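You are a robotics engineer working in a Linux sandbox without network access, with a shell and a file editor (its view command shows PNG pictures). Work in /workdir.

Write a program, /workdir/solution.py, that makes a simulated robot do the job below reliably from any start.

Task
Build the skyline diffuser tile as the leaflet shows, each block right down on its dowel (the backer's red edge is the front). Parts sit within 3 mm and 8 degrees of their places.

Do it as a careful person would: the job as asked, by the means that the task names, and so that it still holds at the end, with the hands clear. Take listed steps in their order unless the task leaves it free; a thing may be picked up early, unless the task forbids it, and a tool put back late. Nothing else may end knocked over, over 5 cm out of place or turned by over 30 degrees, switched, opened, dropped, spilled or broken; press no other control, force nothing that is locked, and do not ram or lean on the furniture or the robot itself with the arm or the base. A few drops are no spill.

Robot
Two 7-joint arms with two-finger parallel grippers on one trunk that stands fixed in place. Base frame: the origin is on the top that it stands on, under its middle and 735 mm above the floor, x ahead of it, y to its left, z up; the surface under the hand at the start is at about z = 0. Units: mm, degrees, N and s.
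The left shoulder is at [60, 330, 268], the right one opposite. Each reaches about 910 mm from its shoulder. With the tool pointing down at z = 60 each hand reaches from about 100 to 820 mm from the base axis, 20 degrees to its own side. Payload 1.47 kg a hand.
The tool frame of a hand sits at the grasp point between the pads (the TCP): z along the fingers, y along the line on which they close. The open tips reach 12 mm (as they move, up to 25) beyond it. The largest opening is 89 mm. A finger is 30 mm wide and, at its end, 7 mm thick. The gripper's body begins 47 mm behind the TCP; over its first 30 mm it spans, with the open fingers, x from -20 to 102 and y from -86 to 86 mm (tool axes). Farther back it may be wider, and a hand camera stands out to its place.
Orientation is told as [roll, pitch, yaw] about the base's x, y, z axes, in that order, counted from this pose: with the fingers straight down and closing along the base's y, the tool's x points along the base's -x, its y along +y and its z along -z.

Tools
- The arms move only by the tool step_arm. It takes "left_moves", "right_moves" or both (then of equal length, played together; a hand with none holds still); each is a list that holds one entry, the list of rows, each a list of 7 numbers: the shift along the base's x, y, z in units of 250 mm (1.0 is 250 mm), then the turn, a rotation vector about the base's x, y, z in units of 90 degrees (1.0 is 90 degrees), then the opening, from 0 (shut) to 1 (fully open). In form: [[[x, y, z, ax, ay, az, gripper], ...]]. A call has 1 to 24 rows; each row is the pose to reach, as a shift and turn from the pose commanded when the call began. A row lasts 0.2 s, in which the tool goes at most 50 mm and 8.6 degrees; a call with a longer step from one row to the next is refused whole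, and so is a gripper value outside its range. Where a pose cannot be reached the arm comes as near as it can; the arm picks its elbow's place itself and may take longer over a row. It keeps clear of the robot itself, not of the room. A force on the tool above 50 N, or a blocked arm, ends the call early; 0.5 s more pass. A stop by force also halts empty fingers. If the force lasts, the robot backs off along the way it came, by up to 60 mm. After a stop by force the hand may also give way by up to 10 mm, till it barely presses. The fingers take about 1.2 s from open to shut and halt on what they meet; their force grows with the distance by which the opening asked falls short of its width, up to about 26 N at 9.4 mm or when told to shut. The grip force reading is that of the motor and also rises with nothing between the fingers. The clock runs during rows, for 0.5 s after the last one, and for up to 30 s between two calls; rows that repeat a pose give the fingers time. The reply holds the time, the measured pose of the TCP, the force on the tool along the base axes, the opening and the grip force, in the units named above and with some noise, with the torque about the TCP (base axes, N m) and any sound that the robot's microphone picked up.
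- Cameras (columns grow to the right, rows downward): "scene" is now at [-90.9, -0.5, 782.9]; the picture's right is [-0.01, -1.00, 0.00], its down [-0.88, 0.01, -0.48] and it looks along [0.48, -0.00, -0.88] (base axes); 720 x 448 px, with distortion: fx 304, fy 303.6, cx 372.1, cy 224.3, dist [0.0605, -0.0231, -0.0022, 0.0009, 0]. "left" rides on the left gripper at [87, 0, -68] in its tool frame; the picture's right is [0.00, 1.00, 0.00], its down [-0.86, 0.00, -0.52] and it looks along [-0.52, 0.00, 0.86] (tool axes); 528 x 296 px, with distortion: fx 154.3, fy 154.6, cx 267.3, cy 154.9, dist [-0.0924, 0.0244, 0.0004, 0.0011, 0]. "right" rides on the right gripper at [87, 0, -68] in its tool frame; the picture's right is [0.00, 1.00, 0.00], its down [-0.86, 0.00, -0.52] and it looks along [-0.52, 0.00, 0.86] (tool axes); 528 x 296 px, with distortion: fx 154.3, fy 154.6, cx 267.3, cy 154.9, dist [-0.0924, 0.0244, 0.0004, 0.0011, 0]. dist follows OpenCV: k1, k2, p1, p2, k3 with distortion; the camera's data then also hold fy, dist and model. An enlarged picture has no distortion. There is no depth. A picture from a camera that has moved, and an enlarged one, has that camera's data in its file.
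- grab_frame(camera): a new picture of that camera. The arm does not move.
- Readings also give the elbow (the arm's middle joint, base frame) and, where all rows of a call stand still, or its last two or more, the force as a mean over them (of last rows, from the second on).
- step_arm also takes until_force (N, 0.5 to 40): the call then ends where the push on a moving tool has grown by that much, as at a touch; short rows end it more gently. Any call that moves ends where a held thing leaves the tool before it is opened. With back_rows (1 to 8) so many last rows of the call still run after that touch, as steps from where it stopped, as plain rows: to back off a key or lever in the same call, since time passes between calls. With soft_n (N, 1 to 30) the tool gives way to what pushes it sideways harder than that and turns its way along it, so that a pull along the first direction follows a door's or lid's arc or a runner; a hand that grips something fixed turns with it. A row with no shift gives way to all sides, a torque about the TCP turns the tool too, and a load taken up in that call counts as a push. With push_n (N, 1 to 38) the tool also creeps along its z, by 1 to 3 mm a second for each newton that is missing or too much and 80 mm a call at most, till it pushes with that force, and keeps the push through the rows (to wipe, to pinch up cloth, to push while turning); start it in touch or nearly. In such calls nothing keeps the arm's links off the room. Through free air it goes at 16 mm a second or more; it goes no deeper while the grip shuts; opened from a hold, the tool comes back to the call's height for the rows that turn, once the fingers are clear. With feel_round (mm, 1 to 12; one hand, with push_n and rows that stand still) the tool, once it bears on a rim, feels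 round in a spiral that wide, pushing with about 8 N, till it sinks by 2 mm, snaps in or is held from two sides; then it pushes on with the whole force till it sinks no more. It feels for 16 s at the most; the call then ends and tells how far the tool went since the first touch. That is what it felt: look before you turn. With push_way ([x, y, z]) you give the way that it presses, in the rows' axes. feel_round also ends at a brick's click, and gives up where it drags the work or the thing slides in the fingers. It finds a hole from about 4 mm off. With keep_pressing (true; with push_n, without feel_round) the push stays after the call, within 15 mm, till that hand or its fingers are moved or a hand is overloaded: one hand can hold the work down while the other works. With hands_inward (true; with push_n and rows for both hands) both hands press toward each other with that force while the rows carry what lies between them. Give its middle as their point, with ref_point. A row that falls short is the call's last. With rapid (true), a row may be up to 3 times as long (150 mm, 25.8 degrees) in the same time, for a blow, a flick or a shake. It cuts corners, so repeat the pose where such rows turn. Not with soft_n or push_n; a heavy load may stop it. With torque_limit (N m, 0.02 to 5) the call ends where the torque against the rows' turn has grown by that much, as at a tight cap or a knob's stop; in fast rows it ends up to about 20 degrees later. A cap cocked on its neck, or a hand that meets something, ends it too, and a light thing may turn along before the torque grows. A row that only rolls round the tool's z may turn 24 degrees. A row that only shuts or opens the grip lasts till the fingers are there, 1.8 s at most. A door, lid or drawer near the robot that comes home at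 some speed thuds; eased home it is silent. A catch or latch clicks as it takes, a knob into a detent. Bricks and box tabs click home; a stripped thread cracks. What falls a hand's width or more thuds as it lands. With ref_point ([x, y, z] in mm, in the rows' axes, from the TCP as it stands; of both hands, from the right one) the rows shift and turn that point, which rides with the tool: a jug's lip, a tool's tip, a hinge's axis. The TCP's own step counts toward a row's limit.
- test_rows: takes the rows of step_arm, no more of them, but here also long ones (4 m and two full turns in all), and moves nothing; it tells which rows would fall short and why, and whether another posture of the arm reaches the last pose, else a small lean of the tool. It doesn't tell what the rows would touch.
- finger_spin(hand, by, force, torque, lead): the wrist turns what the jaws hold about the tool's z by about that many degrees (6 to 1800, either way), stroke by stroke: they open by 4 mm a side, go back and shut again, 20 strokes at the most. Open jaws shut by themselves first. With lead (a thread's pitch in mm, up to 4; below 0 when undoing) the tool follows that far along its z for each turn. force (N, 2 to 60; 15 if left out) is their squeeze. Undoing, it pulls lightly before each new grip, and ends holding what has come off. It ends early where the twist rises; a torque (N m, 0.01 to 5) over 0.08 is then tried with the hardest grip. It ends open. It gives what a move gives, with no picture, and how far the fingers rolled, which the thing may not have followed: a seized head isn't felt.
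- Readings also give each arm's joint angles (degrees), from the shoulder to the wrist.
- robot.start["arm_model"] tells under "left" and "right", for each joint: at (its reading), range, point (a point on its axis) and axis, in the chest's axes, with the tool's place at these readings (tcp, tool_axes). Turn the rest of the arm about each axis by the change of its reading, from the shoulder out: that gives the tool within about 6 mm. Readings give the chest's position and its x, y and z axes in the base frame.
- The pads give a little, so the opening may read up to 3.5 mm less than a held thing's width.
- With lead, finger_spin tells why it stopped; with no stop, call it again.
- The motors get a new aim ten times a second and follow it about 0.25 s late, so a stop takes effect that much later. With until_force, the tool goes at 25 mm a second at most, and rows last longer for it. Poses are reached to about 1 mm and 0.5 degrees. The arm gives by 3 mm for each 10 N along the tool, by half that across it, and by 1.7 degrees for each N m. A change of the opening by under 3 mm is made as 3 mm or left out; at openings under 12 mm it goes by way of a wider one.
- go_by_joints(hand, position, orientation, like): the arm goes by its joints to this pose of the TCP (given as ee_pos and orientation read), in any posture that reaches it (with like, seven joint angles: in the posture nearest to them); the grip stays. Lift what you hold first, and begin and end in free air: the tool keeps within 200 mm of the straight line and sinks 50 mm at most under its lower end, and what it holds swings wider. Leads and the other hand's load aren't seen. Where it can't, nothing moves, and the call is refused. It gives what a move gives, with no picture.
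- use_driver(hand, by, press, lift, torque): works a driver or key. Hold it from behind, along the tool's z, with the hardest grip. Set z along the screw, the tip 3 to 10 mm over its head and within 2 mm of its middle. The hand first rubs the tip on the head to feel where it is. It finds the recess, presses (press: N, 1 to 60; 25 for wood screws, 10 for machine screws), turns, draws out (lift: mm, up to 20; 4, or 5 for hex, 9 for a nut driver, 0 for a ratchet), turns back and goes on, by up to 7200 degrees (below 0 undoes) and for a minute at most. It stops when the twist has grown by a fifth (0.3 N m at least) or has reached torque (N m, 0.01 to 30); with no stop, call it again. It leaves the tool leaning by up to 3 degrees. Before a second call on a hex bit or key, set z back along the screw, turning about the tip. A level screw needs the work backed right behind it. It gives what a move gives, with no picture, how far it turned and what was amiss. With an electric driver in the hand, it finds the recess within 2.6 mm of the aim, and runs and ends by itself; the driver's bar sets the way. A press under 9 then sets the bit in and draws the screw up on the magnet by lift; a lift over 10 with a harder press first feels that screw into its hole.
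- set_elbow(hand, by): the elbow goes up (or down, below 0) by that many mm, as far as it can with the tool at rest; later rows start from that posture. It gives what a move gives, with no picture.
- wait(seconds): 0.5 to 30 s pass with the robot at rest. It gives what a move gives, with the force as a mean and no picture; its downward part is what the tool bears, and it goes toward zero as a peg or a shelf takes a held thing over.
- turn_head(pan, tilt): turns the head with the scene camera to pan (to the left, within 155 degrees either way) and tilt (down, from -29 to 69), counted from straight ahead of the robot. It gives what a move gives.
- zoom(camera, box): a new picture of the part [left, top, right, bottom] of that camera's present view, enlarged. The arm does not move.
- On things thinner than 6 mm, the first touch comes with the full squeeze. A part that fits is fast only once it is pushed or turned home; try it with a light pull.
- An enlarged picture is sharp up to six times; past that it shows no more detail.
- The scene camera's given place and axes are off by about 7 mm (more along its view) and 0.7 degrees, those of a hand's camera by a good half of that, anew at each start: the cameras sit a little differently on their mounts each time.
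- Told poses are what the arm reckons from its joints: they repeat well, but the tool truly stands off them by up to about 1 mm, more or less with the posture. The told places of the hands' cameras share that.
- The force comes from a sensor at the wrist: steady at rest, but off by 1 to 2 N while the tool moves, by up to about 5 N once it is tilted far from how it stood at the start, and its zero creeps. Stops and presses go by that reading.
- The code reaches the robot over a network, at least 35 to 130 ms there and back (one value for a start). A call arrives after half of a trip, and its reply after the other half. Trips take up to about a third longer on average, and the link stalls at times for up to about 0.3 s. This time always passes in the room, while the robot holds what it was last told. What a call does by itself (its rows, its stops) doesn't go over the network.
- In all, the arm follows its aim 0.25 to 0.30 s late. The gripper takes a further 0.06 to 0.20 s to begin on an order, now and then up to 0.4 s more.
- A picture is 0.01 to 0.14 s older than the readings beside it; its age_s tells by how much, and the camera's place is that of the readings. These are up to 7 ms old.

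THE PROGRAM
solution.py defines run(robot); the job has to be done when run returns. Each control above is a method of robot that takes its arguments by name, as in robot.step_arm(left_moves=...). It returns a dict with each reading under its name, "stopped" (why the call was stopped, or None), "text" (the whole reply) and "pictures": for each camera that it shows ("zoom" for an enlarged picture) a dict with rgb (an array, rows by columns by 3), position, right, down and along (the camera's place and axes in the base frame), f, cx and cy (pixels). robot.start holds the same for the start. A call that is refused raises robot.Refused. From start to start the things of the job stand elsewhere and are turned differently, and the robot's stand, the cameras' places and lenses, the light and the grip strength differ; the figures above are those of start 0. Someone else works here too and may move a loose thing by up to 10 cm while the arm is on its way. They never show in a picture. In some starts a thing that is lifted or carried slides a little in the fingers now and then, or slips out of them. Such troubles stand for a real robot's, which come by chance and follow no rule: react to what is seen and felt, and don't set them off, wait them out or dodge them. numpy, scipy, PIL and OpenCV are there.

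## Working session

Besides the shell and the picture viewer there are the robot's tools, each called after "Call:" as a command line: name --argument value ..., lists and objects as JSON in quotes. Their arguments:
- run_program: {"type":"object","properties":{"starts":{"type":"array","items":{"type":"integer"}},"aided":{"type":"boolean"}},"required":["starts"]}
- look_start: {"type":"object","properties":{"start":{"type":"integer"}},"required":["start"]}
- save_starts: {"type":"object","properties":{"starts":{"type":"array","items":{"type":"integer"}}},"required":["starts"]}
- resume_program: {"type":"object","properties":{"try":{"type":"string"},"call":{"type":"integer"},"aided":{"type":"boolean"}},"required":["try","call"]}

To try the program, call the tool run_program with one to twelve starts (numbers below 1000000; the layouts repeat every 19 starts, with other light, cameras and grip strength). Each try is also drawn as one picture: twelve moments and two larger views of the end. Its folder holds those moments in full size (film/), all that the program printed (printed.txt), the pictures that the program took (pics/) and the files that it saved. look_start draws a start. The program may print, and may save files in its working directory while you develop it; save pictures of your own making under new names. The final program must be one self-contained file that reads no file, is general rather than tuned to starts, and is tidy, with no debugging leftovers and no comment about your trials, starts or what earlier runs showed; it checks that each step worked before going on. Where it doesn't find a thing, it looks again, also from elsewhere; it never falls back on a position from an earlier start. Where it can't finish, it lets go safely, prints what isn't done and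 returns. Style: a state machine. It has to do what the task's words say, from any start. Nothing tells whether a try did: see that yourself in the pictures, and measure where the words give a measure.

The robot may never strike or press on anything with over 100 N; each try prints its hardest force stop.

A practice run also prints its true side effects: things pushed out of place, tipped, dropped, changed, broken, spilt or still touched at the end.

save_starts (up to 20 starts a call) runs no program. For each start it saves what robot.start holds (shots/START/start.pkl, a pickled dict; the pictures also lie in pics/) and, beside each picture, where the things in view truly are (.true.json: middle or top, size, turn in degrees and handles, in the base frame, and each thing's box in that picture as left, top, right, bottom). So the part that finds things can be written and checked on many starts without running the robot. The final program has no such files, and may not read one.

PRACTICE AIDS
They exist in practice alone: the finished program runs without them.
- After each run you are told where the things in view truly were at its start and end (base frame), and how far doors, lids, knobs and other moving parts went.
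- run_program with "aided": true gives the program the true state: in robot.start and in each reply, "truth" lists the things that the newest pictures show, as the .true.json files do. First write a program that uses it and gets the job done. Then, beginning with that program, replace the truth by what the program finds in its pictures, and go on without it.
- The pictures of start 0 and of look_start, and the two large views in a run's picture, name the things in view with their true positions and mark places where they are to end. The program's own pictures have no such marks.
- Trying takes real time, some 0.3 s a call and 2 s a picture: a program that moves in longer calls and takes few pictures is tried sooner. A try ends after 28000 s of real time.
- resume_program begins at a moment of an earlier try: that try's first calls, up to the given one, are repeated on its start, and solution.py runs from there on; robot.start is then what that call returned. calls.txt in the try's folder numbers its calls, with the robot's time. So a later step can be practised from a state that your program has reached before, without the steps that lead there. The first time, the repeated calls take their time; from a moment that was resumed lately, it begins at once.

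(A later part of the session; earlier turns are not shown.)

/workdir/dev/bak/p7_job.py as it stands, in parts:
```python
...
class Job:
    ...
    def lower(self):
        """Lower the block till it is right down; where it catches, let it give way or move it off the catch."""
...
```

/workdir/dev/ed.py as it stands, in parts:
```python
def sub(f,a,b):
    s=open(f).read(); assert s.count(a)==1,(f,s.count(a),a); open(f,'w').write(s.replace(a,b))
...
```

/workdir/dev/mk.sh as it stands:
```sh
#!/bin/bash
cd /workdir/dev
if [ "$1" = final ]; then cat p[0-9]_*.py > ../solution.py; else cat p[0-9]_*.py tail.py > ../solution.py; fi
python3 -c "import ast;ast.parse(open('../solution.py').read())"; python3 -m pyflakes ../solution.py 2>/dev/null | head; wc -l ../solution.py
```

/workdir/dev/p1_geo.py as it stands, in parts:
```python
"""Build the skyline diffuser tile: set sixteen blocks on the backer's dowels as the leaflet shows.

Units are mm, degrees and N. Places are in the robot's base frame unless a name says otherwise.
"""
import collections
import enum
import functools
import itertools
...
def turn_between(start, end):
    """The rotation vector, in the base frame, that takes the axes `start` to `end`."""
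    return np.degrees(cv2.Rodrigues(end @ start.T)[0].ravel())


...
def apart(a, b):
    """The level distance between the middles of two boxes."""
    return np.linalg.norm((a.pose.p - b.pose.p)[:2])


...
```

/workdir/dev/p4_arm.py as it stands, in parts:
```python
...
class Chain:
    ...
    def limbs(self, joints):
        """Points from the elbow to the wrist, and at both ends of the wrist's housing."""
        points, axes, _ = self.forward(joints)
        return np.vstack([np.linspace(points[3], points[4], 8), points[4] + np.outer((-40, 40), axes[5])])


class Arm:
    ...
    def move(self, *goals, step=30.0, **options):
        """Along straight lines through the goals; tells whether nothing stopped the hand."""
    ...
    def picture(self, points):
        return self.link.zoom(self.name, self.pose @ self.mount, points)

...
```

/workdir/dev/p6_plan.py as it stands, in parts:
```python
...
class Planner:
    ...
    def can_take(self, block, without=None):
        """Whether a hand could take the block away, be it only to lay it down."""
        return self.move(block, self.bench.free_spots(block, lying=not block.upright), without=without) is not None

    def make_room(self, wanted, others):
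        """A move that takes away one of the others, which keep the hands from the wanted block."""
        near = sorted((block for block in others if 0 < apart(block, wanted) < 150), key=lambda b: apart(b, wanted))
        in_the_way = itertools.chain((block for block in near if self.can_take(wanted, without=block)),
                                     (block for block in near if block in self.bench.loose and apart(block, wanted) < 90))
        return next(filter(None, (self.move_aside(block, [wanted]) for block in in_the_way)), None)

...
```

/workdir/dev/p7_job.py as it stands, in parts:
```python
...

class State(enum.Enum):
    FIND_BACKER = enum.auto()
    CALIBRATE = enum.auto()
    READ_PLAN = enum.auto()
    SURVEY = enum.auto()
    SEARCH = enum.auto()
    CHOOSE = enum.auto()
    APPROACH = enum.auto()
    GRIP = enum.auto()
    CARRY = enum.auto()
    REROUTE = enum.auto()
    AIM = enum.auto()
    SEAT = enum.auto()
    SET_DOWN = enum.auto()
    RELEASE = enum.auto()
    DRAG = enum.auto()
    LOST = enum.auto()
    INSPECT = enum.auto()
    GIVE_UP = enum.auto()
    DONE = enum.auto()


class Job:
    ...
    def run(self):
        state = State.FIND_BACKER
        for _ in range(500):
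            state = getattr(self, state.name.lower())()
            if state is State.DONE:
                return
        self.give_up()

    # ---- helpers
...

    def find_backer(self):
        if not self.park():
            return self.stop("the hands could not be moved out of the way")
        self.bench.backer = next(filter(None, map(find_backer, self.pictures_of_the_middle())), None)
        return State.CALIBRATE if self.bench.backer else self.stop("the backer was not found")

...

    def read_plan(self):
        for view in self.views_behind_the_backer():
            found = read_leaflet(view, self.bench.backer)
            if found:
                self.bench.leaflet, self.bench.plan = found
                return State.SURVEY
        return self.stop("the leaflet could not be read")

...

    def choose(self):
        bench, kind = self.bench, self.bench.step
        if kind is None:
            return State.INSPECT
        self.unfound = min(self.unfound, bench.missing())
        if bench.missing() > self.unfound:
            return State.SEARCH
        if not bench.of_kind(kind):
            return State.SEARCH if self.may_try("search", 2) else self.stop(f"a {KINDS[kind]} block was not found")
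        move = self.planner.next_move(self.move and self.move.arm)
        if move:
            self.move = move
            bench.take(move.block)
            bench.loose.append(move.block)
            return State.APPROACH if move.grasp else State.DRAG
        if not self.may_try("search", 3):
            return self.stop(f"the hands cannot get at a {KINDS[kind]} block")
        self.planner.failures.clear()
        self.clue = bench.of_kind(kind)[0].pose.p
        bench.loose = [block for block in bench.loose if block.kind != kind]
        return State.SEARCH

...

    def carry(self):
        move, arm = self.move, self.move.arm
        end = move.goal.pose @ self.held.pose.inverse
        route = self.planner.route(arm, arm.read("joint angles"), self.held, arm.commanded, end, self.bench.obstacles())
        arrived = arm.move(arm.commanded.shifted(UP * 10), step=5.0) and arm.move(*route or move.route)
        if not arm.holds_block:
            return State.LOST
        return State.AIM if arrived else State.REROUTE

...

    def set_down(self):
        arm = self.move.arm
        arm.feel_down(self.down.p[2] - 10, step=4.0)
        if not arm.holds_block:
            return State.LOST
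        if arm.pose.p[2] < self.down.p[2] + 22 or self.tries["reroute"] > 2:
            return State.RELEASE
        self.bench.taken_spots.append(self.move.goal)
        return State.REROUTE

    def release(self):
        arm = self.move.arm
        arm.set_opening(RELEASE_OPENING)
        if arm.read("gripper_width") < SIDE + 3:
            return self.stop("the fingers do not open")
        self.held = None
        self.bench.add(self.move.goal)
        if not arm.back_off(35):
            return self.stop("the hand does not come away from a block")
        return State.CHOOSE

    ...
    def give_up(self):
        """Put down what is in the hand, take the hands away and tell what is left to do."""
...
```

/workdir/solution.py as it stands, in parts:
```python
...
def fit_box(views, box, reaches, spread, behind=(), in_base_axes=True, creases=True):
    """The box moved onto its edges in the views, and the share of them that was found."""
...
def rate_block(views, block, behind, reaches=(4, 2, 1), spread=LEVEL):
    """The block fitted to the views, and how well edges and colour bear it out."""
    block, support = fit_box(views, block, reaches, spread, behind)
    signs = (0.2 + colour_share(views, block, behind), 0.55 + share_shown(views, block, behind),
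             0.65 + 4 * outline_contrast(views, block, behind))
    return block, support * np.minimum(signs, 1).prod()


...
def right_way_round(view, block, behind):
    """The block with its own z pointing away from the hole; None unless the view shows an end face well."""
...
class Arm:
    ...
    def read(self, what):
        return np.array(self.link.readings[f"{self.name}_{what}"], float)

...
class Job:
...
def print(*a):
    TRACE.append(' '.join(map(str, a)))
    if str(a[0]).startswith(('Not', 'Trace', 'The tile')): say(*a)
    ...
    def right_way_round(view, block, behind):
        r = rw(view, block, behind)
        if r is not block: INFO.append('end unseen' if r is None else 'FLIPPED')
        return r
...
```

```bash
cd /workdir/dev && ./mk.sh final && awk 'length>120{print FILENAME": "FNR": "length": "$0}' p[0-9]_*.py; python3 -m pyflakes --version; python3 - <<'E'
import ast,re,collections
src=open('/workdir/solution.py').read(); tree=ast.parse(src)
names=[]
for n in ast.walk(tree):
    if isinstance(n,(ast.FunctionDef,ast.ClassDef)): names.append(n.name)
    if isinstance(n,ast.Assign):
        for t in n.targets:
            for m in ast.walk(t):
                if isinstance(m,ast.Name): names.append(m.id)
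                if isinstance(m,ast.Attribute): names.append(m.attr)
    if isinstance(n,(ast.Import,ast.ImportFrom)): names+= [a.asname or a.name for a in n.names]
print([n for n in set(names) if len(re.findall(r'\b'+n+r'\b',src))<2])
for f in ast.walk(tree):
    if isinstance(f,ast.FunctionDef):
        loads={m.id for m in ast.walk(f) if isinstance(m,ast.Name) and isinstance(m.ctx,ast.Load)}
        stores={m.id for m in ast.walk(f) if isinstance(m,ast.Name) and isinstance(m.ctx,ast.Store)}|{a.arg for a in f.args.args}
        u=stores-loads-{'_','self'}
        if u: print(f.name,u)
E
cat ed.py
```

```text
1856 ../solution.py
p1_geo.py: 96: 122:         steps = int(max(np.linalg.norm(end.p - start.p) / mm, np.linalg.norm(turn_between(start.R, end.R)) / degrees)) + 1
p4_arm.py: 35: 121:     pixels = [picture["cx"], picture["cy"]] + picture["f"] * flat * np.clip(1 + k1 * radius + k2 * radius ** 2, 0.8, 1.2)
p6_plan.py: 121: 122:         return end is not None and all(arm.chain.limbs(joints)[0, 1] < limit for joints in np.linspace(start, end, 7)[1:])
p6_plan.py: 252: 122:                                      (block for block in near if block in self.bench.loose and apart(block, wanted) < 90))
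p7_job.py: 108: 123:                 turned = right_way_round(view, rate_block([view], block, behind, (3, 2, 1), (2, 2, 1, 1, 1, 2))[0], behind)
['survey', '__matmul__', 'set_down', 'GREY', 'carry', 'release', 'approach', 'lost', 'read_plan']
def sub(f,a,b):
    s=open(f).read(); assert s.count(a)==1,(f,s.count(a),a); open(f,'w').write(s.replace(a,b))
def cut(f,a,z,b):
    s=open(f).read(); assert s.count(a)==1,(f,s.count(a),a); i=s.index(a); j=s.index(z,i+len(a)) if z else len(s); open(f,'w').write(s[:i]+b+s[j:])
python3.13: No module named pyflakes
```

```bash
cd /workdir/dev && python3 - <<'E'
from ed import *
sub('p1_geo.py','''        steps = int(max(np.linalg.norm(end.p - start.p) / mm, np.linalg.norm(turn_between(start.R, end.R)) / degrees)) + 1
''','''        shift, angle = np.linalg.norm(end.p - start.p), np.linalg.norm(turn_between(start.R, end.R))
        steps = int(max(shift / mm, angle / degrees)) + 1
''')
sub('p4_arm.py','''    pixels = [picture["cx"], picture["cy"]] + picture["f"] * flat * np.clip(1 + k1 * radius + k2 * radius ** 2, 0.8, 1.2)
''','''    distortion = np.clip(1 + k1 * radius + k2 * radius ** 2, 0.8, 1.2)
    pixels = [picture["cx"], picture["cy"]] + picture["f"] * flat * distortion
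''')
sub('p6_plan.py','''        return end is not None and all(arm.chain.limbs(joints)[0, 1] < limit for joints in np.linspace(start, end, 7)[1:])
''','''        return end is not None and all(arm.chain.limbs(joints)[0, 1] < limit
                                       for joints in np.linspace(start, end, 7)[1:])
''')
sub('p6_plan.py','''        in_the_way = itertools.chain((block for block in near if self.can_take(wanted, without=block)),
                                     (block for block in near if block in self.bench.loose and apart(block, wanted) < 90))
''','''        nearest = [block for block in near if block in self.bench.loose and apart(block, wanted) < 90]
        in_the_way = itertools.chain((block for block in near if self.can_take(wanted, without=block)), nearest)
''')
sub('p7_job.py','''                turned = right_way_round(view, rate_block([view], block, behind, (3, 2, 1), (2, 2, 1, 1, 1, 2))[0], behind)
''','''                seen, _ = fit_box([view], block, (3, 2, 1), (2, 2, 1, 1, 1, 2), behind)
                turned = right_way_round(view, seen, behind)
''')
sub('p7_job.py','''        for _ in range(500):
            state = getattr(self, state.name.lower())()
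            if state is State.DONE:
                return
        self.give_up()
''','''        try:
            for _ in range(MOST_STEPS):
                state = getattr(self, state.name.lower())()
                if state is State.DONE:
                    return
        except Exception as error:  # whatever it is, the hands still have to let go safely
            self.problem = f"the step {state.name} failed with {error!r}"
        self.give_up()
''')
sub('p7_job.py','''class State(enum.Enum):''','''MOST_STEPS = 500


class State(enum.Enum):''')
sub('p7_job.py','''    def find_backer(self):
''','''    def find_backer(self):
        """Look for the backer with the scene camera, then with the hands' cameras."""
''')
sub('p7_job.py','''    def read_plan(self):
''','''    def read_plan(self):
        """Read from the leaflet which kind of block goes on which dowel."""
''')
sub('p7_job.py','''    def choose(self):
''','''    def choose(self):
        """Decide on the next move, once all blocks are accounted for."""
''')
sub('p7_job.py','''    def carry(self):
''','''    def carry(self):
        """Lift the block clear and take it over its goal."""
''')
sub('p7_job.py','''    def set_down(self):
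''','''    def set_down(self):
        """Lower the block till it meets the table."""
''')
sub('p7_job.py','''    def release(self):
''','''    def release(self):
        """Open the fingers a little and draw them up and away."""
''')
sub('p1_geo.py','''"""Build the skyline diffuser tile: set sixteen blocks on the backer's dowels as the leaflet shows.

''','''"""Build the skyline diffuser tile: set sixteen blocks on the backer's dowels as the leaflet shows.

The state machine is the class Job at the end. It finds the backer, reads the leaflet's plan and then sets
the blocks in the leaflet's order, the shortest first. Bench holds what the pictures have shown of the table,
and Planner chooses the hand, the grip and the way for each move.

''')
E
./mk.sh final; awk 'length>120{print FILENAME": "FNR": "length}' ../solution.py; grep -n "#" ../solution.py | grep -v -- "# ----"
```

```text
1876 ../solution.py
20:# The kit. A block's kind is its index here, which is also the order of the leaflet's steps.
28:CELLS = list(itertools.product(range(4), range(4)))  # (row from the back, column from the left)
448:LEVEL = (10, 10, 0, 0, 0, 15)  # how far a block may be off that keeps its height and its tilt
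508:        merits = [score + 0.1 * (not block.upright) for block, score in left]  # a lying block can pass for standing
606:    solid = [box if box.kind >= 0 else box.grown(-10) for box in known]  # furniture is known with a margin
747:PLAN_MIDDLE = np.array([0.0, -128.0, 64.0 - SHEET[2] / 2])  # of the view from above, in the sheet's axes
803:DOWN = np.diag([-1.0, 1.0, -1.0])  # the tool's axes at orientation zero
804:FINGERTIP = 24.5  # beyond the TCP, at a block's width
910:        self.twists = (0, -150) if self.side > 0 else (0, -150, 150)  # of the forearm; none with the elbow at the wall
911:        self.backer = None  # as this arm's own readings place it
1012:WORK_AREA = (-600, 355, -535, 570)  # from the backer's middle; beyond it are walls and other kits
1022:        self.taken_spots = []  # of the table, where a block was to be set down but met something
1023:        self.dropped = {}  # for the kind of a dropped block, how many will be known once it is found
1160:LOOK_Z = 300.0  # of the TCP while a hand looks down or goes by its joints
1163:ELBOW_ROOM = 480.0  # to the left of the backer's middle, where the table meets a wall
1164:FOOT_ROOM = 195.0  # from the axis of an arm's foot to a hand that looks down
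1170:    pose: Pose  # of the tool in the block's axes
1181:    grasp: Grasp  # None if the block is dragged
1182:    way_in: list  # tool poses: looking down at the block, over it, near it, round it
1183:    route: list  # tool poses from there to over the goal
1255:        self.failures = []  # moves whose grip did not work out
1256:        self.laid = []  # blocks as they have been laid down on the way to standing
1489:        self.clue = np.array([130.0, 0.0, 0.0])  # where a missing block is looked for first
1490:        self.unfound = 0  # blocks that the last search did not find
1491:        self.move = None  # the move under way
1492:        self.held = None  # its block in the tool frame
1493:        self.down = None  # the tool pose at which that block is right down
1504:        except Exception as error:  # whatever it is, the hands still have to let go safely
```

Call:
run_program --starts '[140,141,142,143,144,145,146,147,148,149,150,151]'

```text
start 140: the program ran to its end; ended at 584 s after 309 calls; force stops 0; side effects: none; picture: runs/021_start140/film.png
truly, at the start (base frame, mm): three-inch tile block middle [418.0, 256.0, 38.0], turned -103.0 degrees; one-inch tile block middle [250.0, 202.0, 13.0], turned -97.0 degrees; four-inch tile block middle [574.0, 205.0, 51.0], turned -91.0 degrees; two-inch tile block middle [202.0, 284.0, 25.0], turned -51.0 degrees; four-inch tile block middle [412.0, -238.0, 51.0], turned -100.0 degrees; two-inch tile block middle [193.0, -223.0, 25.0], turned -70.0 degrees; three-inch tile block middle [299.0, -237.0, 38.0], turned -72.0 degrees; one-inch tile block middle [192.0, -16.0, 13.0], turned -143.0 degrees; one-inch tile block middle [366.0, 164.0, 13.0], turned -116.0 degrees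; three-inch tile block middle [370.0, 343.0, 38.0], turned -120.0 degrees; two-inch tile block middle [430.0, 187.0, 25.0], turned -105.0 degrees; four-inch tile block middle [563.0, 295.0, 51.0], turned -107.0 degrees; two-inch tile block middle [405.0, -138.0, 25.0], turned -102.0 degrees; four-inch tile block middle [397.0, -306.0, 51.0], turned -69.0 degrees; one-inch tile block middle [221.0, -133.0, 13.0], turned -82.0 degrees; three-inch tile block middle [236.0, -301.0, 38.0], turned -86.0 degrees
truly, at the end (base frame, mm): three-inch tile block middle [405.0, 61.0, 50.0], turned -97.0 degrees; one-inch tile block middle [327.0, 70.0, 25.0], turned -97.0 degrees; four-inch tile block middle [284.0, 36.0, 63.0], turned -97.0 degrees; two-inch tile block middle [289.0, 74.0, 37.0], turned -97.0 degrees; four-inch tile block middle [314.0, -46.0, 63.0], turned -97.0 degrees; two-inch tile block middle [318.0, -8.0, 37.0], turned -97.0 degrees; three-inch tile block middle [275.0, -41.0, 50.0], turned -97.0 degrees; one-inch tile block middle [279.0, -3.0, 25.0], turned 173.0 degrees; one-inch tile block middle [400.0, 22.0, 25.0], turned -97.0 degrees; three-inch tile block middle [323.0, 31.0, 50.0], turned -97.0 degrees; two-inch tile block middle [361.0, 27.0, 37.0], turned -97.0 degrees; four-inch tile block middle [366.0, 65.0, 63.0], turned 173.0 degrees; two-inch tile block middle [391.0, -55.0, 37.0], turned -97.0 degrees; four-inch tile block middle [396.0, -17.0, 63.0], turned -7.0 degrees; one-inch tile block middle [352.0, -51.0, 25.0], turned -97.0 degrees; three-inch tile block middle [357.0, -12.0, 50.0], turned -97.0 degrees
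The tile is built: all sixteen blocks are down on their dowels.

start 141: the program ran to its end; ended at 610 s after 319 calls; force stops 0; side effects: none; picture: runs/021_start141/film.png
truly, at the start (base frame, mm): three-inch tile block middle [384.0, 250.0, 38.0], turned 173.0 degrees; one-inch tile block middle [247.0, 229.0, 13.0], turned -84.0 degrees; four-inch tile block middle [472.0, 265.0, 51.0], turned -95.0 degrees; two-inch tile block middle [172.0, 195.0, 25.0], turned -131.0 degrees; four-inch tile block middle [409.0, -263.0, 51.0], turned 21.0 degrees; two-inch tile block middle [313.0, -310.0, 25.0], turned 84.0 degrees; three-inch tile block middle [320.0, -239.0, 38.0], turned -85.0 degrees; one-inch tile block middle [169.0, -140.0, 13.0], turned -110.0 degrees; one-inch tile block middle [283.0, 158.0, 13.0], turned -75.0 degrees; three-inch tile block middle [336.0, 333.0, 38.0], turned -115.0 degrees; two-inch tile block middle [447.0, 202.0, 25.0], turned -103.0 degrees; four-inch tile block middle [454.0, 345.0, 51.0], turned -132.0 degrees; two-inch tile block middle [378.0, -179.0, 25.0], turned -92.0 degrees; four-inch tile block middle [387.0, -374.0, 51.0], turned -82.0 degrees; one-inch tile block middle [294.0, -127.0, 13.0], turned -88.0 degrees; three-inch tile block middle [217.0, -351.0, 38.0], turned -121.0 degrees
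truly, at the end (base frame, mm): three-inch tile block middle [405.0, 61.0, 50.0], turned 173.0 degrees; one-inch tile block middle [400.0, 22.0, 25.0], turned -97.0 degrees; four-inch tile block middle [366.0, 66.0, 63.0], turned -97.0 degrees; two-inch tile block middle [289.0, 75.0, 37.0], turned -96.0 degrees; four-inch tile block middle [313.0, -45.0, 63.0], turned -7.0 degrees; two-inch tile block middle [318.0, -7.0, 37.0], turned 83.0 degrees; three-inch tile block middle [274.0, -42.0, 50.0], turned -96.0 degrees; one-inch tile block middle [279.0, -3.0, 25.0], turned -97.0 degrees; one-inch tile block middle [327.0, 70.0, 25.0], turned -97.0 degrees; three-inch tile block middle [323.0, 31.0, 50.0], turned -97.0 degrees; two-inch tile block middle [361.0, 27.0, 37.0], turned -7.0 degrees; four-inch tile block middle [284.0, 37.0, 63.0], turned -96.0 degrees; two-inch tile block middle [390.0, -55.0, 37.0], turned -97.0 degrees; four-inch tile block middle [395.0, -16.0, 63.0], turned -97.0 degrees; one-inch tile block middle [352.0, -51.0, 25.0], turned -97.0 degrees; three-inch tile block middle [357.0, -11.0, 50.0], turned 174.0 degrees
The tile is built: all sixteen blocks are down on their dowels.

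start 142: the program ran to its end; ended at 734 s after 363 calls; force stops 0; side effects: none; picture: runs/021_start142/film.png
truly, at the start (base frame, mm): three-inch tile block middle [256.0, 265.0, 38.0], turned -101.0 degrees; one-inch tile block middle [156.0, 226.0, 13.0], turned -91.0 degrees; four-inch tile block middle [334.0, 253.0, 51.0], turned -98.0 degrees; two-inch tile block middle [122.0, 167.0, 25.0], turned -97.0 degrees; four-inch tile block middle [301.0, -259.0, 51.0], turned -108.0 degrees; two-inch tile block middle [22.0, -185.0, 25.0], turned -100.0 degrees; three-inch tile block middle [216.0, -251.0, 38.0], turned -94.0 degrees; one-inch tile block middle [67.0, -95.0, 13.0], turned -83.0 degrees; one-inch tile block middle [294.0, 167.0, 13.0], turned -96.0 degrees; three-inch tile block middle [337.0, 315.0, 38.0], turned -99.0 degrees; two-inch tile block middle [354.0, 164.0, 25.0], turned -86.0 degrees; four-inch tile block middle [458.0, 235.0, 51.0], turned -69.0 degrees; two-inch tile block middle [330.0, -175.0, 25.0], turned -93.0 degrees; four-inch tile block middle [326.0, -325.0, 51.0], turned -104.0 degrees; one-inch tile block middle [170.0, -175.0, 13.0], turned -96.0 degrees; three-inch tile block middle [245.0, -342.0, 38.0], turned -102.0 degrees
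truly, at the end (base frame, mm): three-inch tile block middle [222.0, 32.0, 50.0], turned -97.0 degrees; one-inch tile block middle [227.0, 70.0, 25.0], turned -97.0 degrees; four-inch tile block middle [266.0, 66.0, 63.0], turned -97.0 degrees; two-inch tile block middle [188.0, 75.0, 37.0], turned -96.0 degrees; four-inch tile block middle [295.0, -17.0, 63.0], turned -97.0 degrees; two-inch tile block middle [217.0, -7.0, 37.0], turned -97.0 degrees; three-inch tile block middle [174.0, -42.0, 50.0], turned -97.0 degrees; one-inch tile block middle [178.0, -3.0, 25.0], turned -97.0 degrees; one-inch tile block middle [299.0, 22.0, 25.0], turned 173.0 degrees; three-inch tile block middle [304.0, 61.0, 50.0], turned -97.0 degrees; two-inch tile block middle [261.0, 27.0, 37.0], turned -97.0 degrees; four-inch tile block middle [184.0, 36.0, 63.0], turned -96.0 degrees; two-inch tile block middle [290.0, -55.0, 37.0], turned -97.0 degrees; four-inch tile block middle [213.0, -46.0, 63.0], turned -97.0 degrees; one-inch tile block middle [251.0, -50.0, 25.0], turned -96.0 degrees; three-inch tile block middle [256.0, -12.0, 50.0], turned -97.0 degrees
The tile is built: all sixteen blocks are down on their dowels.

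start 143: the program ran to its end; ended at 627 s after 334 calls; force stops 0; side effects: none; picture: runs/021_start143/film.png
truly, at the start (base frame, mm): three-inch tile block middle [357.0, 169.0, 38.0], turned -87.0 degrees; one-inch tile block middle [271.0, 84.0, 13.0], turned -107.0 degrees; four-inch tile block middle [445.0, 170.0, 51.0], turned -95.0 degrees; two-inch tile block middle [166.0, 40.0, 25.0], turned -104.0 degrees; four-inch tile block middle [427.0, -339.0, 51.0], turned -108.0 degrees; two-inch tile block middle [115.0, -241.0, 25.0], turned -74.0 degrees; three-inch tile block middle [316.0, -339.0, 38.0], turned 34.0 degrees; one-inch tile block middle [126.0, -177.0, 13.0], turned -81.0 degrees; one-inch tile block middle [378.0, 98.0, 13.0], turned -137.0 degrees; three-inch tile block middle [324.0, 280.0, 38.0], turned -88.0 degrees; two-inch tile block middle [447.0, 78.0, 25.0], turned -111.0 degrees; four-inch tile block middle [457.0, 269.0, 51.0], turned -136.0 degrees; two-inch tile block middle [453.0, -231.0, 25.0], turned -117.0 degrees; four-inch tile block middle [382.0, -466.0, 51.0], turned -99.0 degrees; one-inch tile block middle [386.0, -273.0, 13.0], turned -69.0 degrees; three-inch tile block middle [301.0, -420.0, 38.0], turned -96.0 degrees
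truly, at the end (base frame, mm): three-inch tile block middle [405.0, -38.0, 50.0], turned -97.0 degrees; one-inch tile block middle [327.0, -28.0, 25.0], turned -97.0 degrees; four-inch tile block middle [366.0, -33.0, 63.0], turned -97.0 degrees; two-inch tile block middle [289.0, -24.0, 37.0], turned -97.0 degrees; four-inch tile block middle [314.0, -145.0, 63.0], turned -97.0 degrees; two-inch tile block middle [319.0, -106.0, 37.0], turned 173.0 degrees; three-inch tile block middle [357.0, -110.0, 50.0], turned -7.0 degrees; one-inch tile block middle [280.0, -102.0, 25.0], turned -97.0 degrees; one-inch tile block middle [400.0, -76.0, 25.0], turned -97.0 degrees; three-inch tile block middle [323.0, -67.0, 50.0], turned -96.0 degrees; two-inch tile block middle [362.0, -72.0, 37.0], turned -97.0 degrees; four-inch tile block middle [284.0, -63.0, 63.0], turned -97.0 degrees; two-inch tile block middle [392.0, -154.0, 37.0], turned -97.0 degrees; four-inch tile block middle [396.0, -115.0, 63.0], turned -97.0 degrees; one-inch tile block middle [353.0, -149.0, 25.0], turned -97.0 degrees; three-inch tile block middle [275.0, -140.0, 50.0], turned -97.0 degrees
The tile is built: all sixteen blocks are down on their dowels.

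start 144: the program ran to its end; ended at 577 s after 314 calls; force stops 0; side effects: none; picture: runs/021_start144/film.png
truly, at the start (base frame, mm): three-inch tile block middle [353.0, 264.0, 38.0], turned -88.0 degrees; one-inch tile block middle [283.0, 158.0, 13.0], turned -87.0 degrees; four-inch tile block middle [515.0, 257.0, 51.0], turned -116.0 degrees; two-inch tile block middle [211.0, 166.0, 25.0], turned -124.0 degrees; four-inch tile block middle [378.0, -257.0, 51.0], turned -123.0 degrees; two-inch tile block middle [189.0, -206.0, 25.0], turned -94.0 degrees; three-inch tile block middle [294.0, -252.0, 38.0], turned -86.0 degrees; one-inch tile block middle [127.0, -54.0, 13.0], turned -126.0 degrees; one-inch tile block middle [341.0, 157.0, 13.0], turned -96.0 degrees; three-inch tile block middle [317.0, 345.0, 38.0], turned -75.0 degrees; two-inch tile block middle [485.0, 190.0, 25.0], turned 89.0 degrees; four-inch tile block middle [448.0, 263.0, 51.0], turned -104.0 degrees; two-inch tile block middle [417.0, -142.0, 25.0], turned -97.0 degrees; four-inch tile block middle [304.0, -380.0, 51.0], turned -91.0 degrees; one-inch tile block middle [291.0, -176.0, 13.0], turned -100.0 degrees; three-inch tile block middle [215.0, -352.0, 38.0], turned -86.0 degrees
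truly, at the end (base frame, mm): three-inch tile block middle [405.0, 62.0, 50.0], turned -97.0 degrees; one-inch tile block middle [279.0, -2.0, 25.0], turned -96.0 degrees; four-inch tile block middle [396.0, -15.0, 63.0], turned -97.0 degrees; two-inch tile block middle [289.0, 76.0, 37.0], turned -97.0 degrees; four-inch tile block middle [314.0, -45.0, 63.0], turned -97.0 degrees; two-inch tile block middle [318.0, -6.0, 37.0], turned -97.0 degrees; three-inch tile block middle [275.0, -40.0, 50.0], turned -97.0 degrees; one-inch tile block middle [400.0, 24.0, 25.0], turned -97.0 degrees; one-inch tile block middle [327.0, 71.0, 25.0], turned -97.0 degrees; three-inch tile block middle [323.0, 32.0, 50.0], turned -96.0 degrees; two-inch tile block middle [362.0, 28.0, 37.0], turned 84.0 degrees; four-inch tile block middle [366.0, 67.0, 63.0], turned -97.0 degrees; two-inch tile block middle [391.0, -54.0, 37.0], turned -97.0 degrees; four-inch tile block middle [283.0, 37.0, 63.0], turned -96.0 degrees; one-inch tile block middle [353.0, -49.0, 25.0], turned -97.0 degrees; three-inch tile block middle [357.0, -10.0, 50.0], turned -97.0 degrees
The tile is built: all sixteen blocks are down on their dowels.

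start 145: the program ran to its end; ended at 648 s after 323 calls; force stops 0; side effects: none; picture: runs/021_start145/film.png
truly, at the start (base frame, mm): three-inch tile block middle [386.0, 257.0, 38.0], turned -80.0 degrees; one-inch tile block middle [155.0, 89.0, 13.0], turned -79.0 degrees; four-inch tile block middle [561.0, 177.0, 51.0], turned -102.0 degrees; two-inch tile block middle [219.0, 278.0, 25.0], turned -121.0 degrees; four-inch tile block middle [434.0, -235.0, 51.0], turned -95.0 degrees; two-inch tile block middle [194.0, -266.0, 25.0], turned -99.0 degrees; three-inch tile block middle [377.0, -244.0, 38.0], turned -92.0 degrees; one-inch tile block middle [219.0, -149.0, 13.0], turned -99.0 degrees; one-inch tile block middle [291.0, 155.0, 13.0], turned -100.0 degrees; three-inch tile block middle [399.0, 329.0, 38.0], turned -103.0 degrees; two-inch tile block middle [462.0, 195.0, 25.0], turned -95.0 degrees; four-inch tile block middle [463.0, 267.0, 51.0], turned -97.0 degrees; two-inch tile block middle [398.0, -161.0, 25.0], turned -140.0 degrees; four-inch tile block middle [378.0, -315.0, 51.0], turned 36.0 degrees; one-inch tile block middle [315.0, -200.0, 13.0], turned -73.0 degrees; three-inch tile block middle [219.0, -327.0, 38.0], turned -108.0 degrees
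truly, at the end (base frame, mm): three-inch tile block middle [405.0, 62.0, 50.0], turned -97.0 degrees; one-inch tile block middle [279.0, -3.0, 25.0], turned -97.0 degrees; four-inch tile block middle [284.0, 36.0, 63.0], turned -97.0 degrees; two-inch tile block middle [288.0, 75.0, 37.0], turned -97.0 degrees; four-inch tile block middle [396.0, -16.0, 63.0], turned -97.0 degrees; two-inch tile block middle [318.0, -7.0, 37.0], turned -7.0 degrees; three-inch tile block middle [357.0, -11.0, 50.0], turned -97.0 degrees; one-inch tile block middle [353.0, -50.0, 25.0], turned -97.0 degrees; one-inch tile block middle [327.0, 71.0, 25.0], turned -97.0 degrees; three-inch tile block middle [323.0, 31.0, 50.0], turned -96.0 degrees; two-inch tile block middle [362.0, 28.0, 37.0], turned -97.0 degrees; four-inch tile block middle [366.0, 66.0, 63.0], turned -97.0 degrees; two-inch tile block middle [391.0, -54.0, 37.0], turned -97.0 degrees; four-inch tile block middle [314.0, -45.0, 63.0], turned 83.0 degrees; one-inch tile block middle [400.0, 23.0, 25.0], turned -97.0 degrees; three-inch tile block middle [275.0, -41.0, 50.0], turned -97.0 degrees
The tile is built: all sixteen blocks are down on their dowels.

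start 146: the program ran to its end; ended at 577 s after 311 calls; force stops 0; side effects: none; picture: runs/021_start146/film.png
truly, at the start (base frame, mm): three-inch tile block middle [375.0, 279.0, 38.0], turned -79.0 degrees; one-inch tile block middle [282.0, 219.0, 13.0], turned -132.0 degrees; four-inch tile block middle [462.0, 237.0, 51.0], turned 16.0 degrees; two-inch tile block middle [217.0, 199.0, 25.0], turned -96.0 degrees; four-inch tile block middle [450.0, -247.0, 51.0], turned -84.0 degrees; two-inch tile block middle [152.0, -244.0, 25.0], turned -100.0 degrees; three-inch tile block middle [382.0, -251.0, 38.0], turned -72.0 degrees; one-inch tile block middle [160.0, -49.0, 13.0], turned -110.0 degrees; one-inch tile block middle [346.0, 181.0, 13.0], turned 84.0 degrees; three-inch tile block middle [477.0, 312.0, 38.0], turned -79.0 degrees; two-inch tile block middle [416.0, 153.0, 25.0], turned -87.0 degrees; four-inch tile block middle [560.0, 195.0, 51.0], turned -131.0 degrees; two-inch tile block middle [382.0, -183.0, 25.0], turned -81.0 degrees; four-inch tile block middle [472.0, -337.0, 51.0], turned -68.0 degrees; one-inch tile block middle [241.0, -181.0, 13.0], turned -100.0 degrees; three-inch tile block middle [298.0, -255.0, 38.0], turned -125.0 degrees
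truly, at the end (base frame, mm): three-inch tile block middle [404.0, 62.0, 50.0], turned -96.0 degrees; one-inch tile block middle [400.0, 23.0, 25.0], turned -96.0 degrees; four-inch tile block middle [365.0, 66.0, 63.0], turned -6.0 degrees; two-inch tile block middle [288.0, 76.0, 37.0], turned -96.0 degrees; four-inch tile block middle [395.0, -15.0, 63.0], turned -96.0 degrees; two-inch tile block middle [318.0, -7.0, 37.0], turned 84.0 degrees; three-inch tile block middle [275.0, -41.0, 50.0], turned -96.0 degrees; one-inch tile block middle [279.0, -2.0, 25.0], turned -97.0 degrees; one-inch tile block middle [326.0, 71.0, 25.0], turned 84.0 degrees; three-inch tile block middle [322.0, 32.0, 50.0], turned -96.0 degrees; two-inch tile block middle [361.0, 28.0, 37.0], turned -97.0 degrees; four-inch tile block middle [284.0, 37.0, 63.0], turned 173.0 degrees; two-inch tile block middle [390.0, -54.0, 37.0], turned -97.0 degrees; four-inch tile block middle [313.0, -45.0, 63.0], turned -7.0 degrees; one-inch tile block middle [352.0, -50.0, 25.0], turned -96.0 degrees; three-inch tile block middle [357.0, -11.0, 50.0], turned -96.0 degrees
The tile is built: all sixteen blocks are down on their dowels.

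start 147: the program ran to its end; ended at 683 s after 345 calls; force stops 0; side effects: none; picture: runs/021_start147/film.png
truly, at the start (base frame, mm): three-inch tile block middle [512.0, 149.0, 38.0], turned -98.0 degrees; one-inch tile block middle [268.0, 232.0, 13.0], turned -85.0 degrees; four-inch tile block middle [544.0, 218.0, 51.0], turned -89.0 degrees; two-inch tile block middle [174.0, 238.0, 25.0], turned -111.0 degrees; four-inch tile block middle [411.0, -264.0, 51.0], turned -106.0 degrees; two-inch tile block middle [160.0, -208.0, 25.0], turned -63.0 degrees; three-inch tile block middle [352.0, -266.0, 38.0], turned -89.0 degrees; one-inch tile block middle [262.0, -208.0, 13.0], turned 161.0 degrees; one-inch tile block middle [348.0, 154.0, 13.0], turned -112.0 degrees; three-inch tile block middle [389.0, 265.0, 38.0], turned -104.0 degrees; two-inch tile block middle [424.0, 162.0, 25.0], turned -86.0 degrees; four-inch tile block middle [459.0, 321.0, 51.0], turned -91.0 degrees; two-inch tile block middle [387.0, -159.0, 25.0], turned -93.0 degrees; four-inch tile block middle [387.0, -350.0, 51.0], turned -91.0 degrees; one-inch tile block middle [290.0, -133.0, 13.0], turned -71.0 degrees; three-inch tile block middle [229.0, -315.0, 38.0], turned -66.0 degrees
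truly, at the end (base frame, mm): three-inch tile block middle [323.0, 32.0, 50.0], turned -97.0 degrees; one-inch tile block middle [279.0, -2.0, 25.0], turned -97.0 degrees; four-inch tile block middle [366.0, 66.0, 63.0], turned -97.0 degrees; two-inch tile block middle [289.0, 76.0, 37.0], turned -97.0 degrees; four-inch tile block middle [313.0, -45.0, 63.0], turned -97.0 degrees; two-inch tile block middle [318.0, -6.0, 37.0], turned -97.0 degrees; three-inch tile block middle [275.0, -40.0, 50.0], turned -97.0 degrees; one-inch tile block middle [400.0, 22.0, 25.0], turned 173.0 degrees; one-inch tile block middle [327.0, 71.0, 25.0], turned -97.0 degrees; three-inch tile block middle [405.0, 61.0, 50.0], turned -97.0 degrees; two-inch tile block middle [361.0, 27.0, 37.0], turned -97.0 degrees; four-inch tile block middle [284.0, 37.0, 63.0], turned -97.0 degrees; two-inch tile block middle [390.0, -55.0, 37.0], turned -97.0 degrees; four-inch tile block middle [396.0, -16.0, 63.0], turned -97.0 degrees; one-inch tile block middle [351.0, -50.0, 25.0], turned -97.0 degrees; three-inch tile block middle [357.0, -11.0, 50.0], turned -97.0 degrees
The tile is built: all sixteen blocks are down on their dowels.

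start 148: the program ran to its end; ended at 742 s after 380 calls; force stops 0; side effects: none; picture: runs/021_start148/film.png
truly, at the start (base frame, mm): three-inch tile block middle [362.0, 275.0, 38.0], turned -111.0 degrees; one-inch tile block middle [170.0, 114.0, 13.0], turned -133.0 degrees; four-inch tile block middle [447.0, 235.0, 51.0], turned -101.0 degrees; two-inch tile block middle [209.0, 187.0, 25.0], turned -99.0 degrees; four-inch tile block middle [430.0, -240.0, 51.0], turned -100.0 degrees; two-inch tile block middle [219.0, -255.0, 25.0], turned -77.0 degrees; three-inch tile block middle [342.0, -238.0, 38.0], turned 69.0 degrees; one-inch tile block middle [191.0, -129.0, 13.0], turned -130.0 degrees; one-inch tile block middle [330.0, 171.0, 13.0], turned -69.0 degrees; three-inch tile block middle [259.0, 362.0, 38.0], turned -71.0 degrees; two-inch tile block middle [510.0, 179.0, 25.0], turned -95.0 degrees; four-inch tile block middle [525.0, 244.0, 51.0], turned -105.0 degrees; two-inch tile block middle [395.0, -164.0, 25.0], turned -108.0 degrees; four-inch tile block middle [411.0, -305.0, 51.0], turned -73.0 degrees; one-inch tile block middle [269.0, -176.0, 13.0], turned -117.0 degrees; three-inch tile block middle [298.0, -361.0, 38.0], turned -82.0 degrees
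truly, at the end (base frame, mm): three-inch tile block middle [405.0, 62.0, 50.0], turned -97.0 degrees; one-inch tile block middle [352.0, -50.0, 25.0], turned -96.0 degrees; four-inch tile block middle [284.0, 36.0, 63.0], turned 83.0 degrees; two-inch tile block middle [288.0, 75.0, 37.0], turned -97.0 degrees; four-inch tile block middle [314.0, -45.0, 63.0], turned -97.0 degrees; two-inch tile block middle [318.0, -7.0, 37.0], turned -97.0 degrees; three-inch tile block middle [275.0, -41.0, 50.0], turned 83.0 degrees; one-inch tile block middle [279.0, -2.0, 25.0], turned -97.0 degrees; one-inch tile block middle [327.0, 70.0, 25.0], turned -97.0 degrees; three-inch tile block middle [323.0, 32.0, 50.0], turned -7.0 degrees; two-inch tile block middle [361.0, 28.0, 37.0], turned -6.0 degrees; four-inch tile block middle [366.0, 67.0, 63.0], turned -97.0 degrees; two-inch tile block middle [390.0, -55.0, 37.0], turned -97.0 degrees; four-inch tile block middle [396.0, -15.0, 63.0], turned -6.0 degrees; one-inch tile block middle [400.0, 23.0, 25.0], turned -97.0 degrees; three-inch tile block middle [356.0, -11.0, 50.0], turned -97.0 degrees
The tile is built: all sixteen blocks are down on their dowels.

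start 149: the program ran to its end; ended at 574 s after 310 calls; force stops 0; side effects: none; picture: runs/021_start149/film.png
truly, at the start (base frame, mm): three-inch tile block middle [377.0, 244.0, 38.0], turned -75.0 degrees; one-inch tile block middle [227.0, 195.0, 13.0], turned -67.0 degrees; four-inch tile block middle [448.0, 247.0, 51.0], turned -175.0 degrees; two-inch tile block middle [248.0, 280.0, 25.0], turned -101.0 degrees; four-inch tile block middle [414.0, -257.0, 51.0], turned -119.0 degrees; two-inch tile block middle [229.0, -265.0, 25.0], turned -88.0 degrees; three-inch tile block middle [185.0, -139.0, 38.0], turned -94.0 degrees; one-inch tile block middle [140.0, -39.0, 13.0], turned -83.0 degrees; one-inch tile block middle [299.0, 215.0, 13.0], turned -67.0 degrees; three-inch tile block middle [319.0, 332.0, 38.0], turned -79.0 degrees; two-inch tile block middle [439.0, 175.0, 25.0], turned -88.0 degrees; four-inch tile block middle [483.0, 363.0, 51.0], turned -85.0 degrees; two-inch tile block middle [396.0, -138.0, 25.0], turned -125.0 degrees; four-inch tile block middle [386.0, -365.0, 51.0], turned -68.0 degrees; one-inch tile block middle [272.0, -131.0, 13.0], turned -63.0 degrees; three-inch tile block middle [316.0, -337.0, 38.0], turned -127.0 degrees
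truly, at the end (base frame, mm): three-inch tile block middle [404.0, 61.0, 50.0], turned -96.0 degrees; one-inch tile block middle [327.0, 70.0, 25.0], turned -97.0 degrees; four-inch tile block middle [366.0, 66.0, 63.0], turned 174.0 degrees; two-inch tile block middle [288.0, 74.0, 37.0], turned -97.0 degrees; four-inch tile block middle [313.0, -46.0, 63.0], turned -96.0 degrees; two-inch tile block middle [318.0, -7.0, 37.0], turned -97.0 degrees; three-inch tile block middle [275.0, -42.0, 50.0], turned -96.0 degrees; one-inch tile block middle [279.0, -3.0, 25.0], turned -96.0 degrees; one-inch tile block middle [400.0, 22.0, 25.0], turned -96.0 degrees; three-inch tile block middle [323.0, 31.0, 50.0], turned -96.0 degrees; two-inch tile block middle [361.0, 27.0, 37.0], turned -96.0 degrees; four-inch tile block middle [284.0, 36.0, 63.0], turned -96.0 degrees; two-inch tile block middle [391.0, -55.0, 37.0], turned -96.0 degrees; four-inch tile block middle [396.0, -16.0, 63.0], turned -96.0 degrees; one-inch tile block middle [353.0, -51.0, 25.0], turned -97.0 degrees; three-inch tile block middle [356.0, -12.0, 50.0], turned -96.0 degrees
The tile is built: all sixteen blocks are down on their dowels.

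start 150: the program ran to its end; ended at 578 s after 314 calls; force stops 0; side effects: none; picture: runs/021_start150/film.png
truly, at the start (base frame, mm): three-inch tile block middle [431.0, 257.0, 38.0], turned -97.0 degrees; one-inch tile block middle [172.0, 84.0, 13.0], turned -129.0 degrees; four-inch tile block middle [490.0, 263.0, 51.0], turned -78.0 degrees; two-inch tile block middle [339.0, 267.0, 25.0], turned -81.0 degrees; four-inch tile block middle [401.0, -264.0, 51.0], turned -106.0 degrees; two-inch tile block middle [189.0, -224.0, 25.0], turned -75.0 degrees; three-inch tile block middle [311.0, -258.0, 38.0], turned -101.0 degrees; one-inch tile block middle [170.0, -84.0, 13.0], turned -100.0 degrees; one-inch tile block middle [331.0, 155.0, 13.0], turned -96.0 degrees; three-inch tile block middle [398.0, 355.0, 38.0], turned -68.0 degrees; two-inch tile block middle [448.0, 171.0, 25.0], turned -119.0 degrees; four-inch tile block middle [467.0, 354.0, 51.0], turned -101.0 degrees; two-inch tile block middle [424.0, -152.0, 25.0], turned -108.0 degrees; four-inch tile block middle [379.0, -338.0, 51.0], turned -79.0 degrees; one-inch tile block middle [318.0, -178.0, 13.0], turned -99.0 degrees; three-inch tile block middle [242.0, -333.0, 38.0], turned -89.0 degrees
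truly, at the end (base frame, mm): three-inch tile block middle [405.0, 61.0, 50.0], turned -96.0 degrees; one-inch tile block middle [400.0, 22.0, 25.0], turned -96.0 degrees; four-inch tile block middle [366.0, 66.0, 63.0], turned -96.0 degrees; two-inch tile block middle [288.0, 75.0, 37.0], turned -96.0 degrees; four-inch tile block middle [314.0, -46.0, 63.0], turned -97.0 degrees; two-inch tile block middle [318.0, -7.0, 37.0], turned -97.0 degrees; three-inch tile block middle [275.0, -42.0, 50.0], turned -96.0 degrees; one-inch tile block middle [279.0, -3.0, 25.0], turned -97.0 degrees; one-inch tile block middle [327.0, 70.0, 25.0], turned -96.0 degrees; three-inch tile block middle [323.0, 31.0, 50.0], turned -96.0 degrees; two-inch tile block middle [361.0, 27.0, 37.0], turned -96.0 degrees; four-inch tile block middle [284.0, 36.0, 63.0], turned -97.0 degrees; two-inch tile block middle [391.0, -55.0, 37.0], turned -97.0 degrees; four-inch tile block middle [395.0, -16.0, 63.0], turned -7.0 degrees; one-inch tile block middle [353.0, -50.0, 25.0], turned -97.0 degrees; three-inch tile block middle [356.0, -12.0, 50.0], turned -7.0 degrees
The tile is built: all sixteen blocks are down on their dowels.

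start 151: the program ran to its end; ended at 612 s after 320 calls; force stops 0; side effects: none; picture: runs/021_start151/film.png
truly, at the start (base frame, mm): three-inch tile block middle [347.0, 214.0, 38.0], turned -106.0 degrees; one-inch tile block middle [136.0, 107.0, 13.0], turned -121.0 degrees; four-inch tile block middle [418.0, 225.0, 51.0], turned -86.0 degrees; two-inch tile block middle [156.0, 218.0, 25.0], turned -126.0 degrees; four-inch tile block middle [435.0, -294.0, 51.0], turned -104.0 degrees; two-inch tile block middle [187.0, -313.0, 25.0], turned -79.0 degrees; three-inch tile block middle [275.0, -288.0, 38.0], turned -80.0 degrees; one-inch tile block middle [134.0, -123.0, 13.0], turned -142.0 degrees; one-inch tile block middle [273.0, 154.0, 13.0], turned -78.0 degrees; three-inch tile block middle [304.0, 291.0, 38.0], turned -97.0 degrees; two-inch tile block middle [391.0, 139.0, 25.0], turned -102.0 degrees; four-inch tile block middle [483.0, 261.0, 51.0], turned -139.0 degrees; two-inch tile block middle [394.0, -218.0, 25.0], turned -131.0 degrees; four-inch tile block middle [332.0, -368.0, 51.0], turned -71.0 degrees; one-inch tile block middle [233.0, -215.0, 13.0], turned -58.0 degrees; three-inch tile block middle [334.0, -309.0, 38.0], turned -88.0 degrees
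truly, at the end (base frame, mm): three-inch tile block middle [355.0, 13.0, 50.0], turned -97.0 degrees; one-inch tile block middle [350.0, -26.0, 25.0], turned 174.0 degrees; four-inch tile block middle [316.0, 17.0, 63.0], turned -96.0 degrees; two-inch tile block middle [238.0, 26.0, 37.0], turned -96.0 degrees; four-inch tile block middle [346.0, -65.0, 63.0], turned -96.0 degrees; two-inch tile block middle [268.0, -56.0, 37.0], turned -96.0 degrees; three-inch tile block middle [225.0, -91.0, 50.0], turned -97.0 degrees; one-inch tile block middle [230.0, -52.0, 25.0], turned 173.0 degrees; one-inch tile block middle [277.0, 21.0, 25.0], turned -96.0 degrees; three-inch tile block middle [273.0, -17.0, 50.0], turned -97.0 degrees; two-inch tile block middle [312.0, -22.0, 37.0], turned -97.0 degrees; four-inch tile block middle [234.0, -13.0, 63.0], turned 174.0 degrees; two-inch tile block middle [341.0, -104.0, 37.0], turned -97.0 degrees; four-inch tile block middle [264.0, -95.0, 63.0], turned -6.0 degrees; one-inch tile block middle [302.0, -100.0, 25.0], turned -6.0 degrees; three-inch tile block middle [307.0, -60.0, 50.0], turned -96.0 degrees
The tile is built: all sixteen blocks are down on their dowels.
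```

View /workdir/runs/021_start148/film.png

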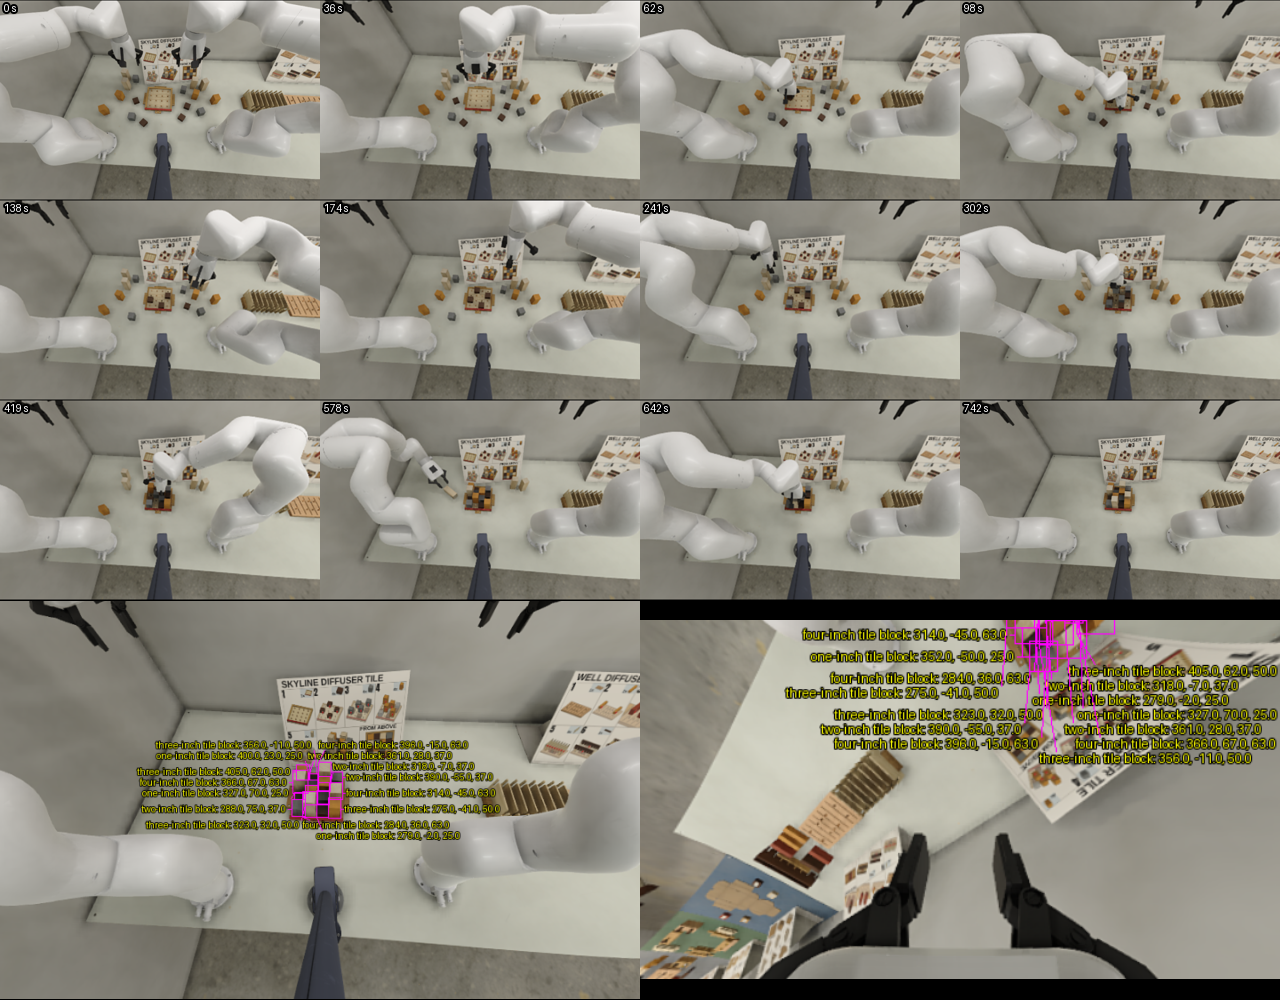

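```bash
cd /workdir/runs; ls 021_start148 021_start148/film; sed -n 40,60p 021_start148/calls.txt | cut -c1-220; for r in 021_*; do echo $r $(grep -c -i "left the tool" $r/calls.txt) $(grep -c -i "thud" $r/calls.txt) $(grep -c -i "blocked" $r/calls.txt) $(grep -c -i "refus" $r/calls.txt); done
```

```text
021_start148:
calls.txt
film
film.png
pics
printed.txt
solution.py

021_start148/film:
00_0s.png
01_36s.png
02_62s.png
03_98s.png
04_138s.png
05_174s.png
06_241s.png
07_302s.png
08_419s.png
09_578s.png
10_642s.png
11_742s.png
40 60.1 s step_arm
41 62.4 s step_arm
42 64.0 s step_arm
43 64.1 s zoom
44 65.3 s step_arm
45 68.3 s step_arm
46 69.7 s step_arm
47 71.6 s step_arm
48 75.3 s step_arm
49 77.8 s go_by_joints
50 77.9 s zoom
51 78.6 s test_rows
52 80.6 s step_arm
53 85.1 s step_arm
54 85.2 s zoom
55 86.8 s step_arm
56 88.2 s step_arm
57 90.7 s step_arm
58 92.3 s step_arm
59 92.4 s zoom
60 93.6 s step_arm
021_start140 0 0 0 0
021_start141 0 0 0 0
021_start142 0 0 0 0
021_start143 0 0 0 0
021_start144 0 0 0 0
021_start145 0 0 0 0
021_start146 0 0 0 0
021_start147 0 0 0 0
021_start148 0 0 0 0
021_start149 0 0 0 0
021_start150 0 0 0 0
021_start151 0 0 0 0
```

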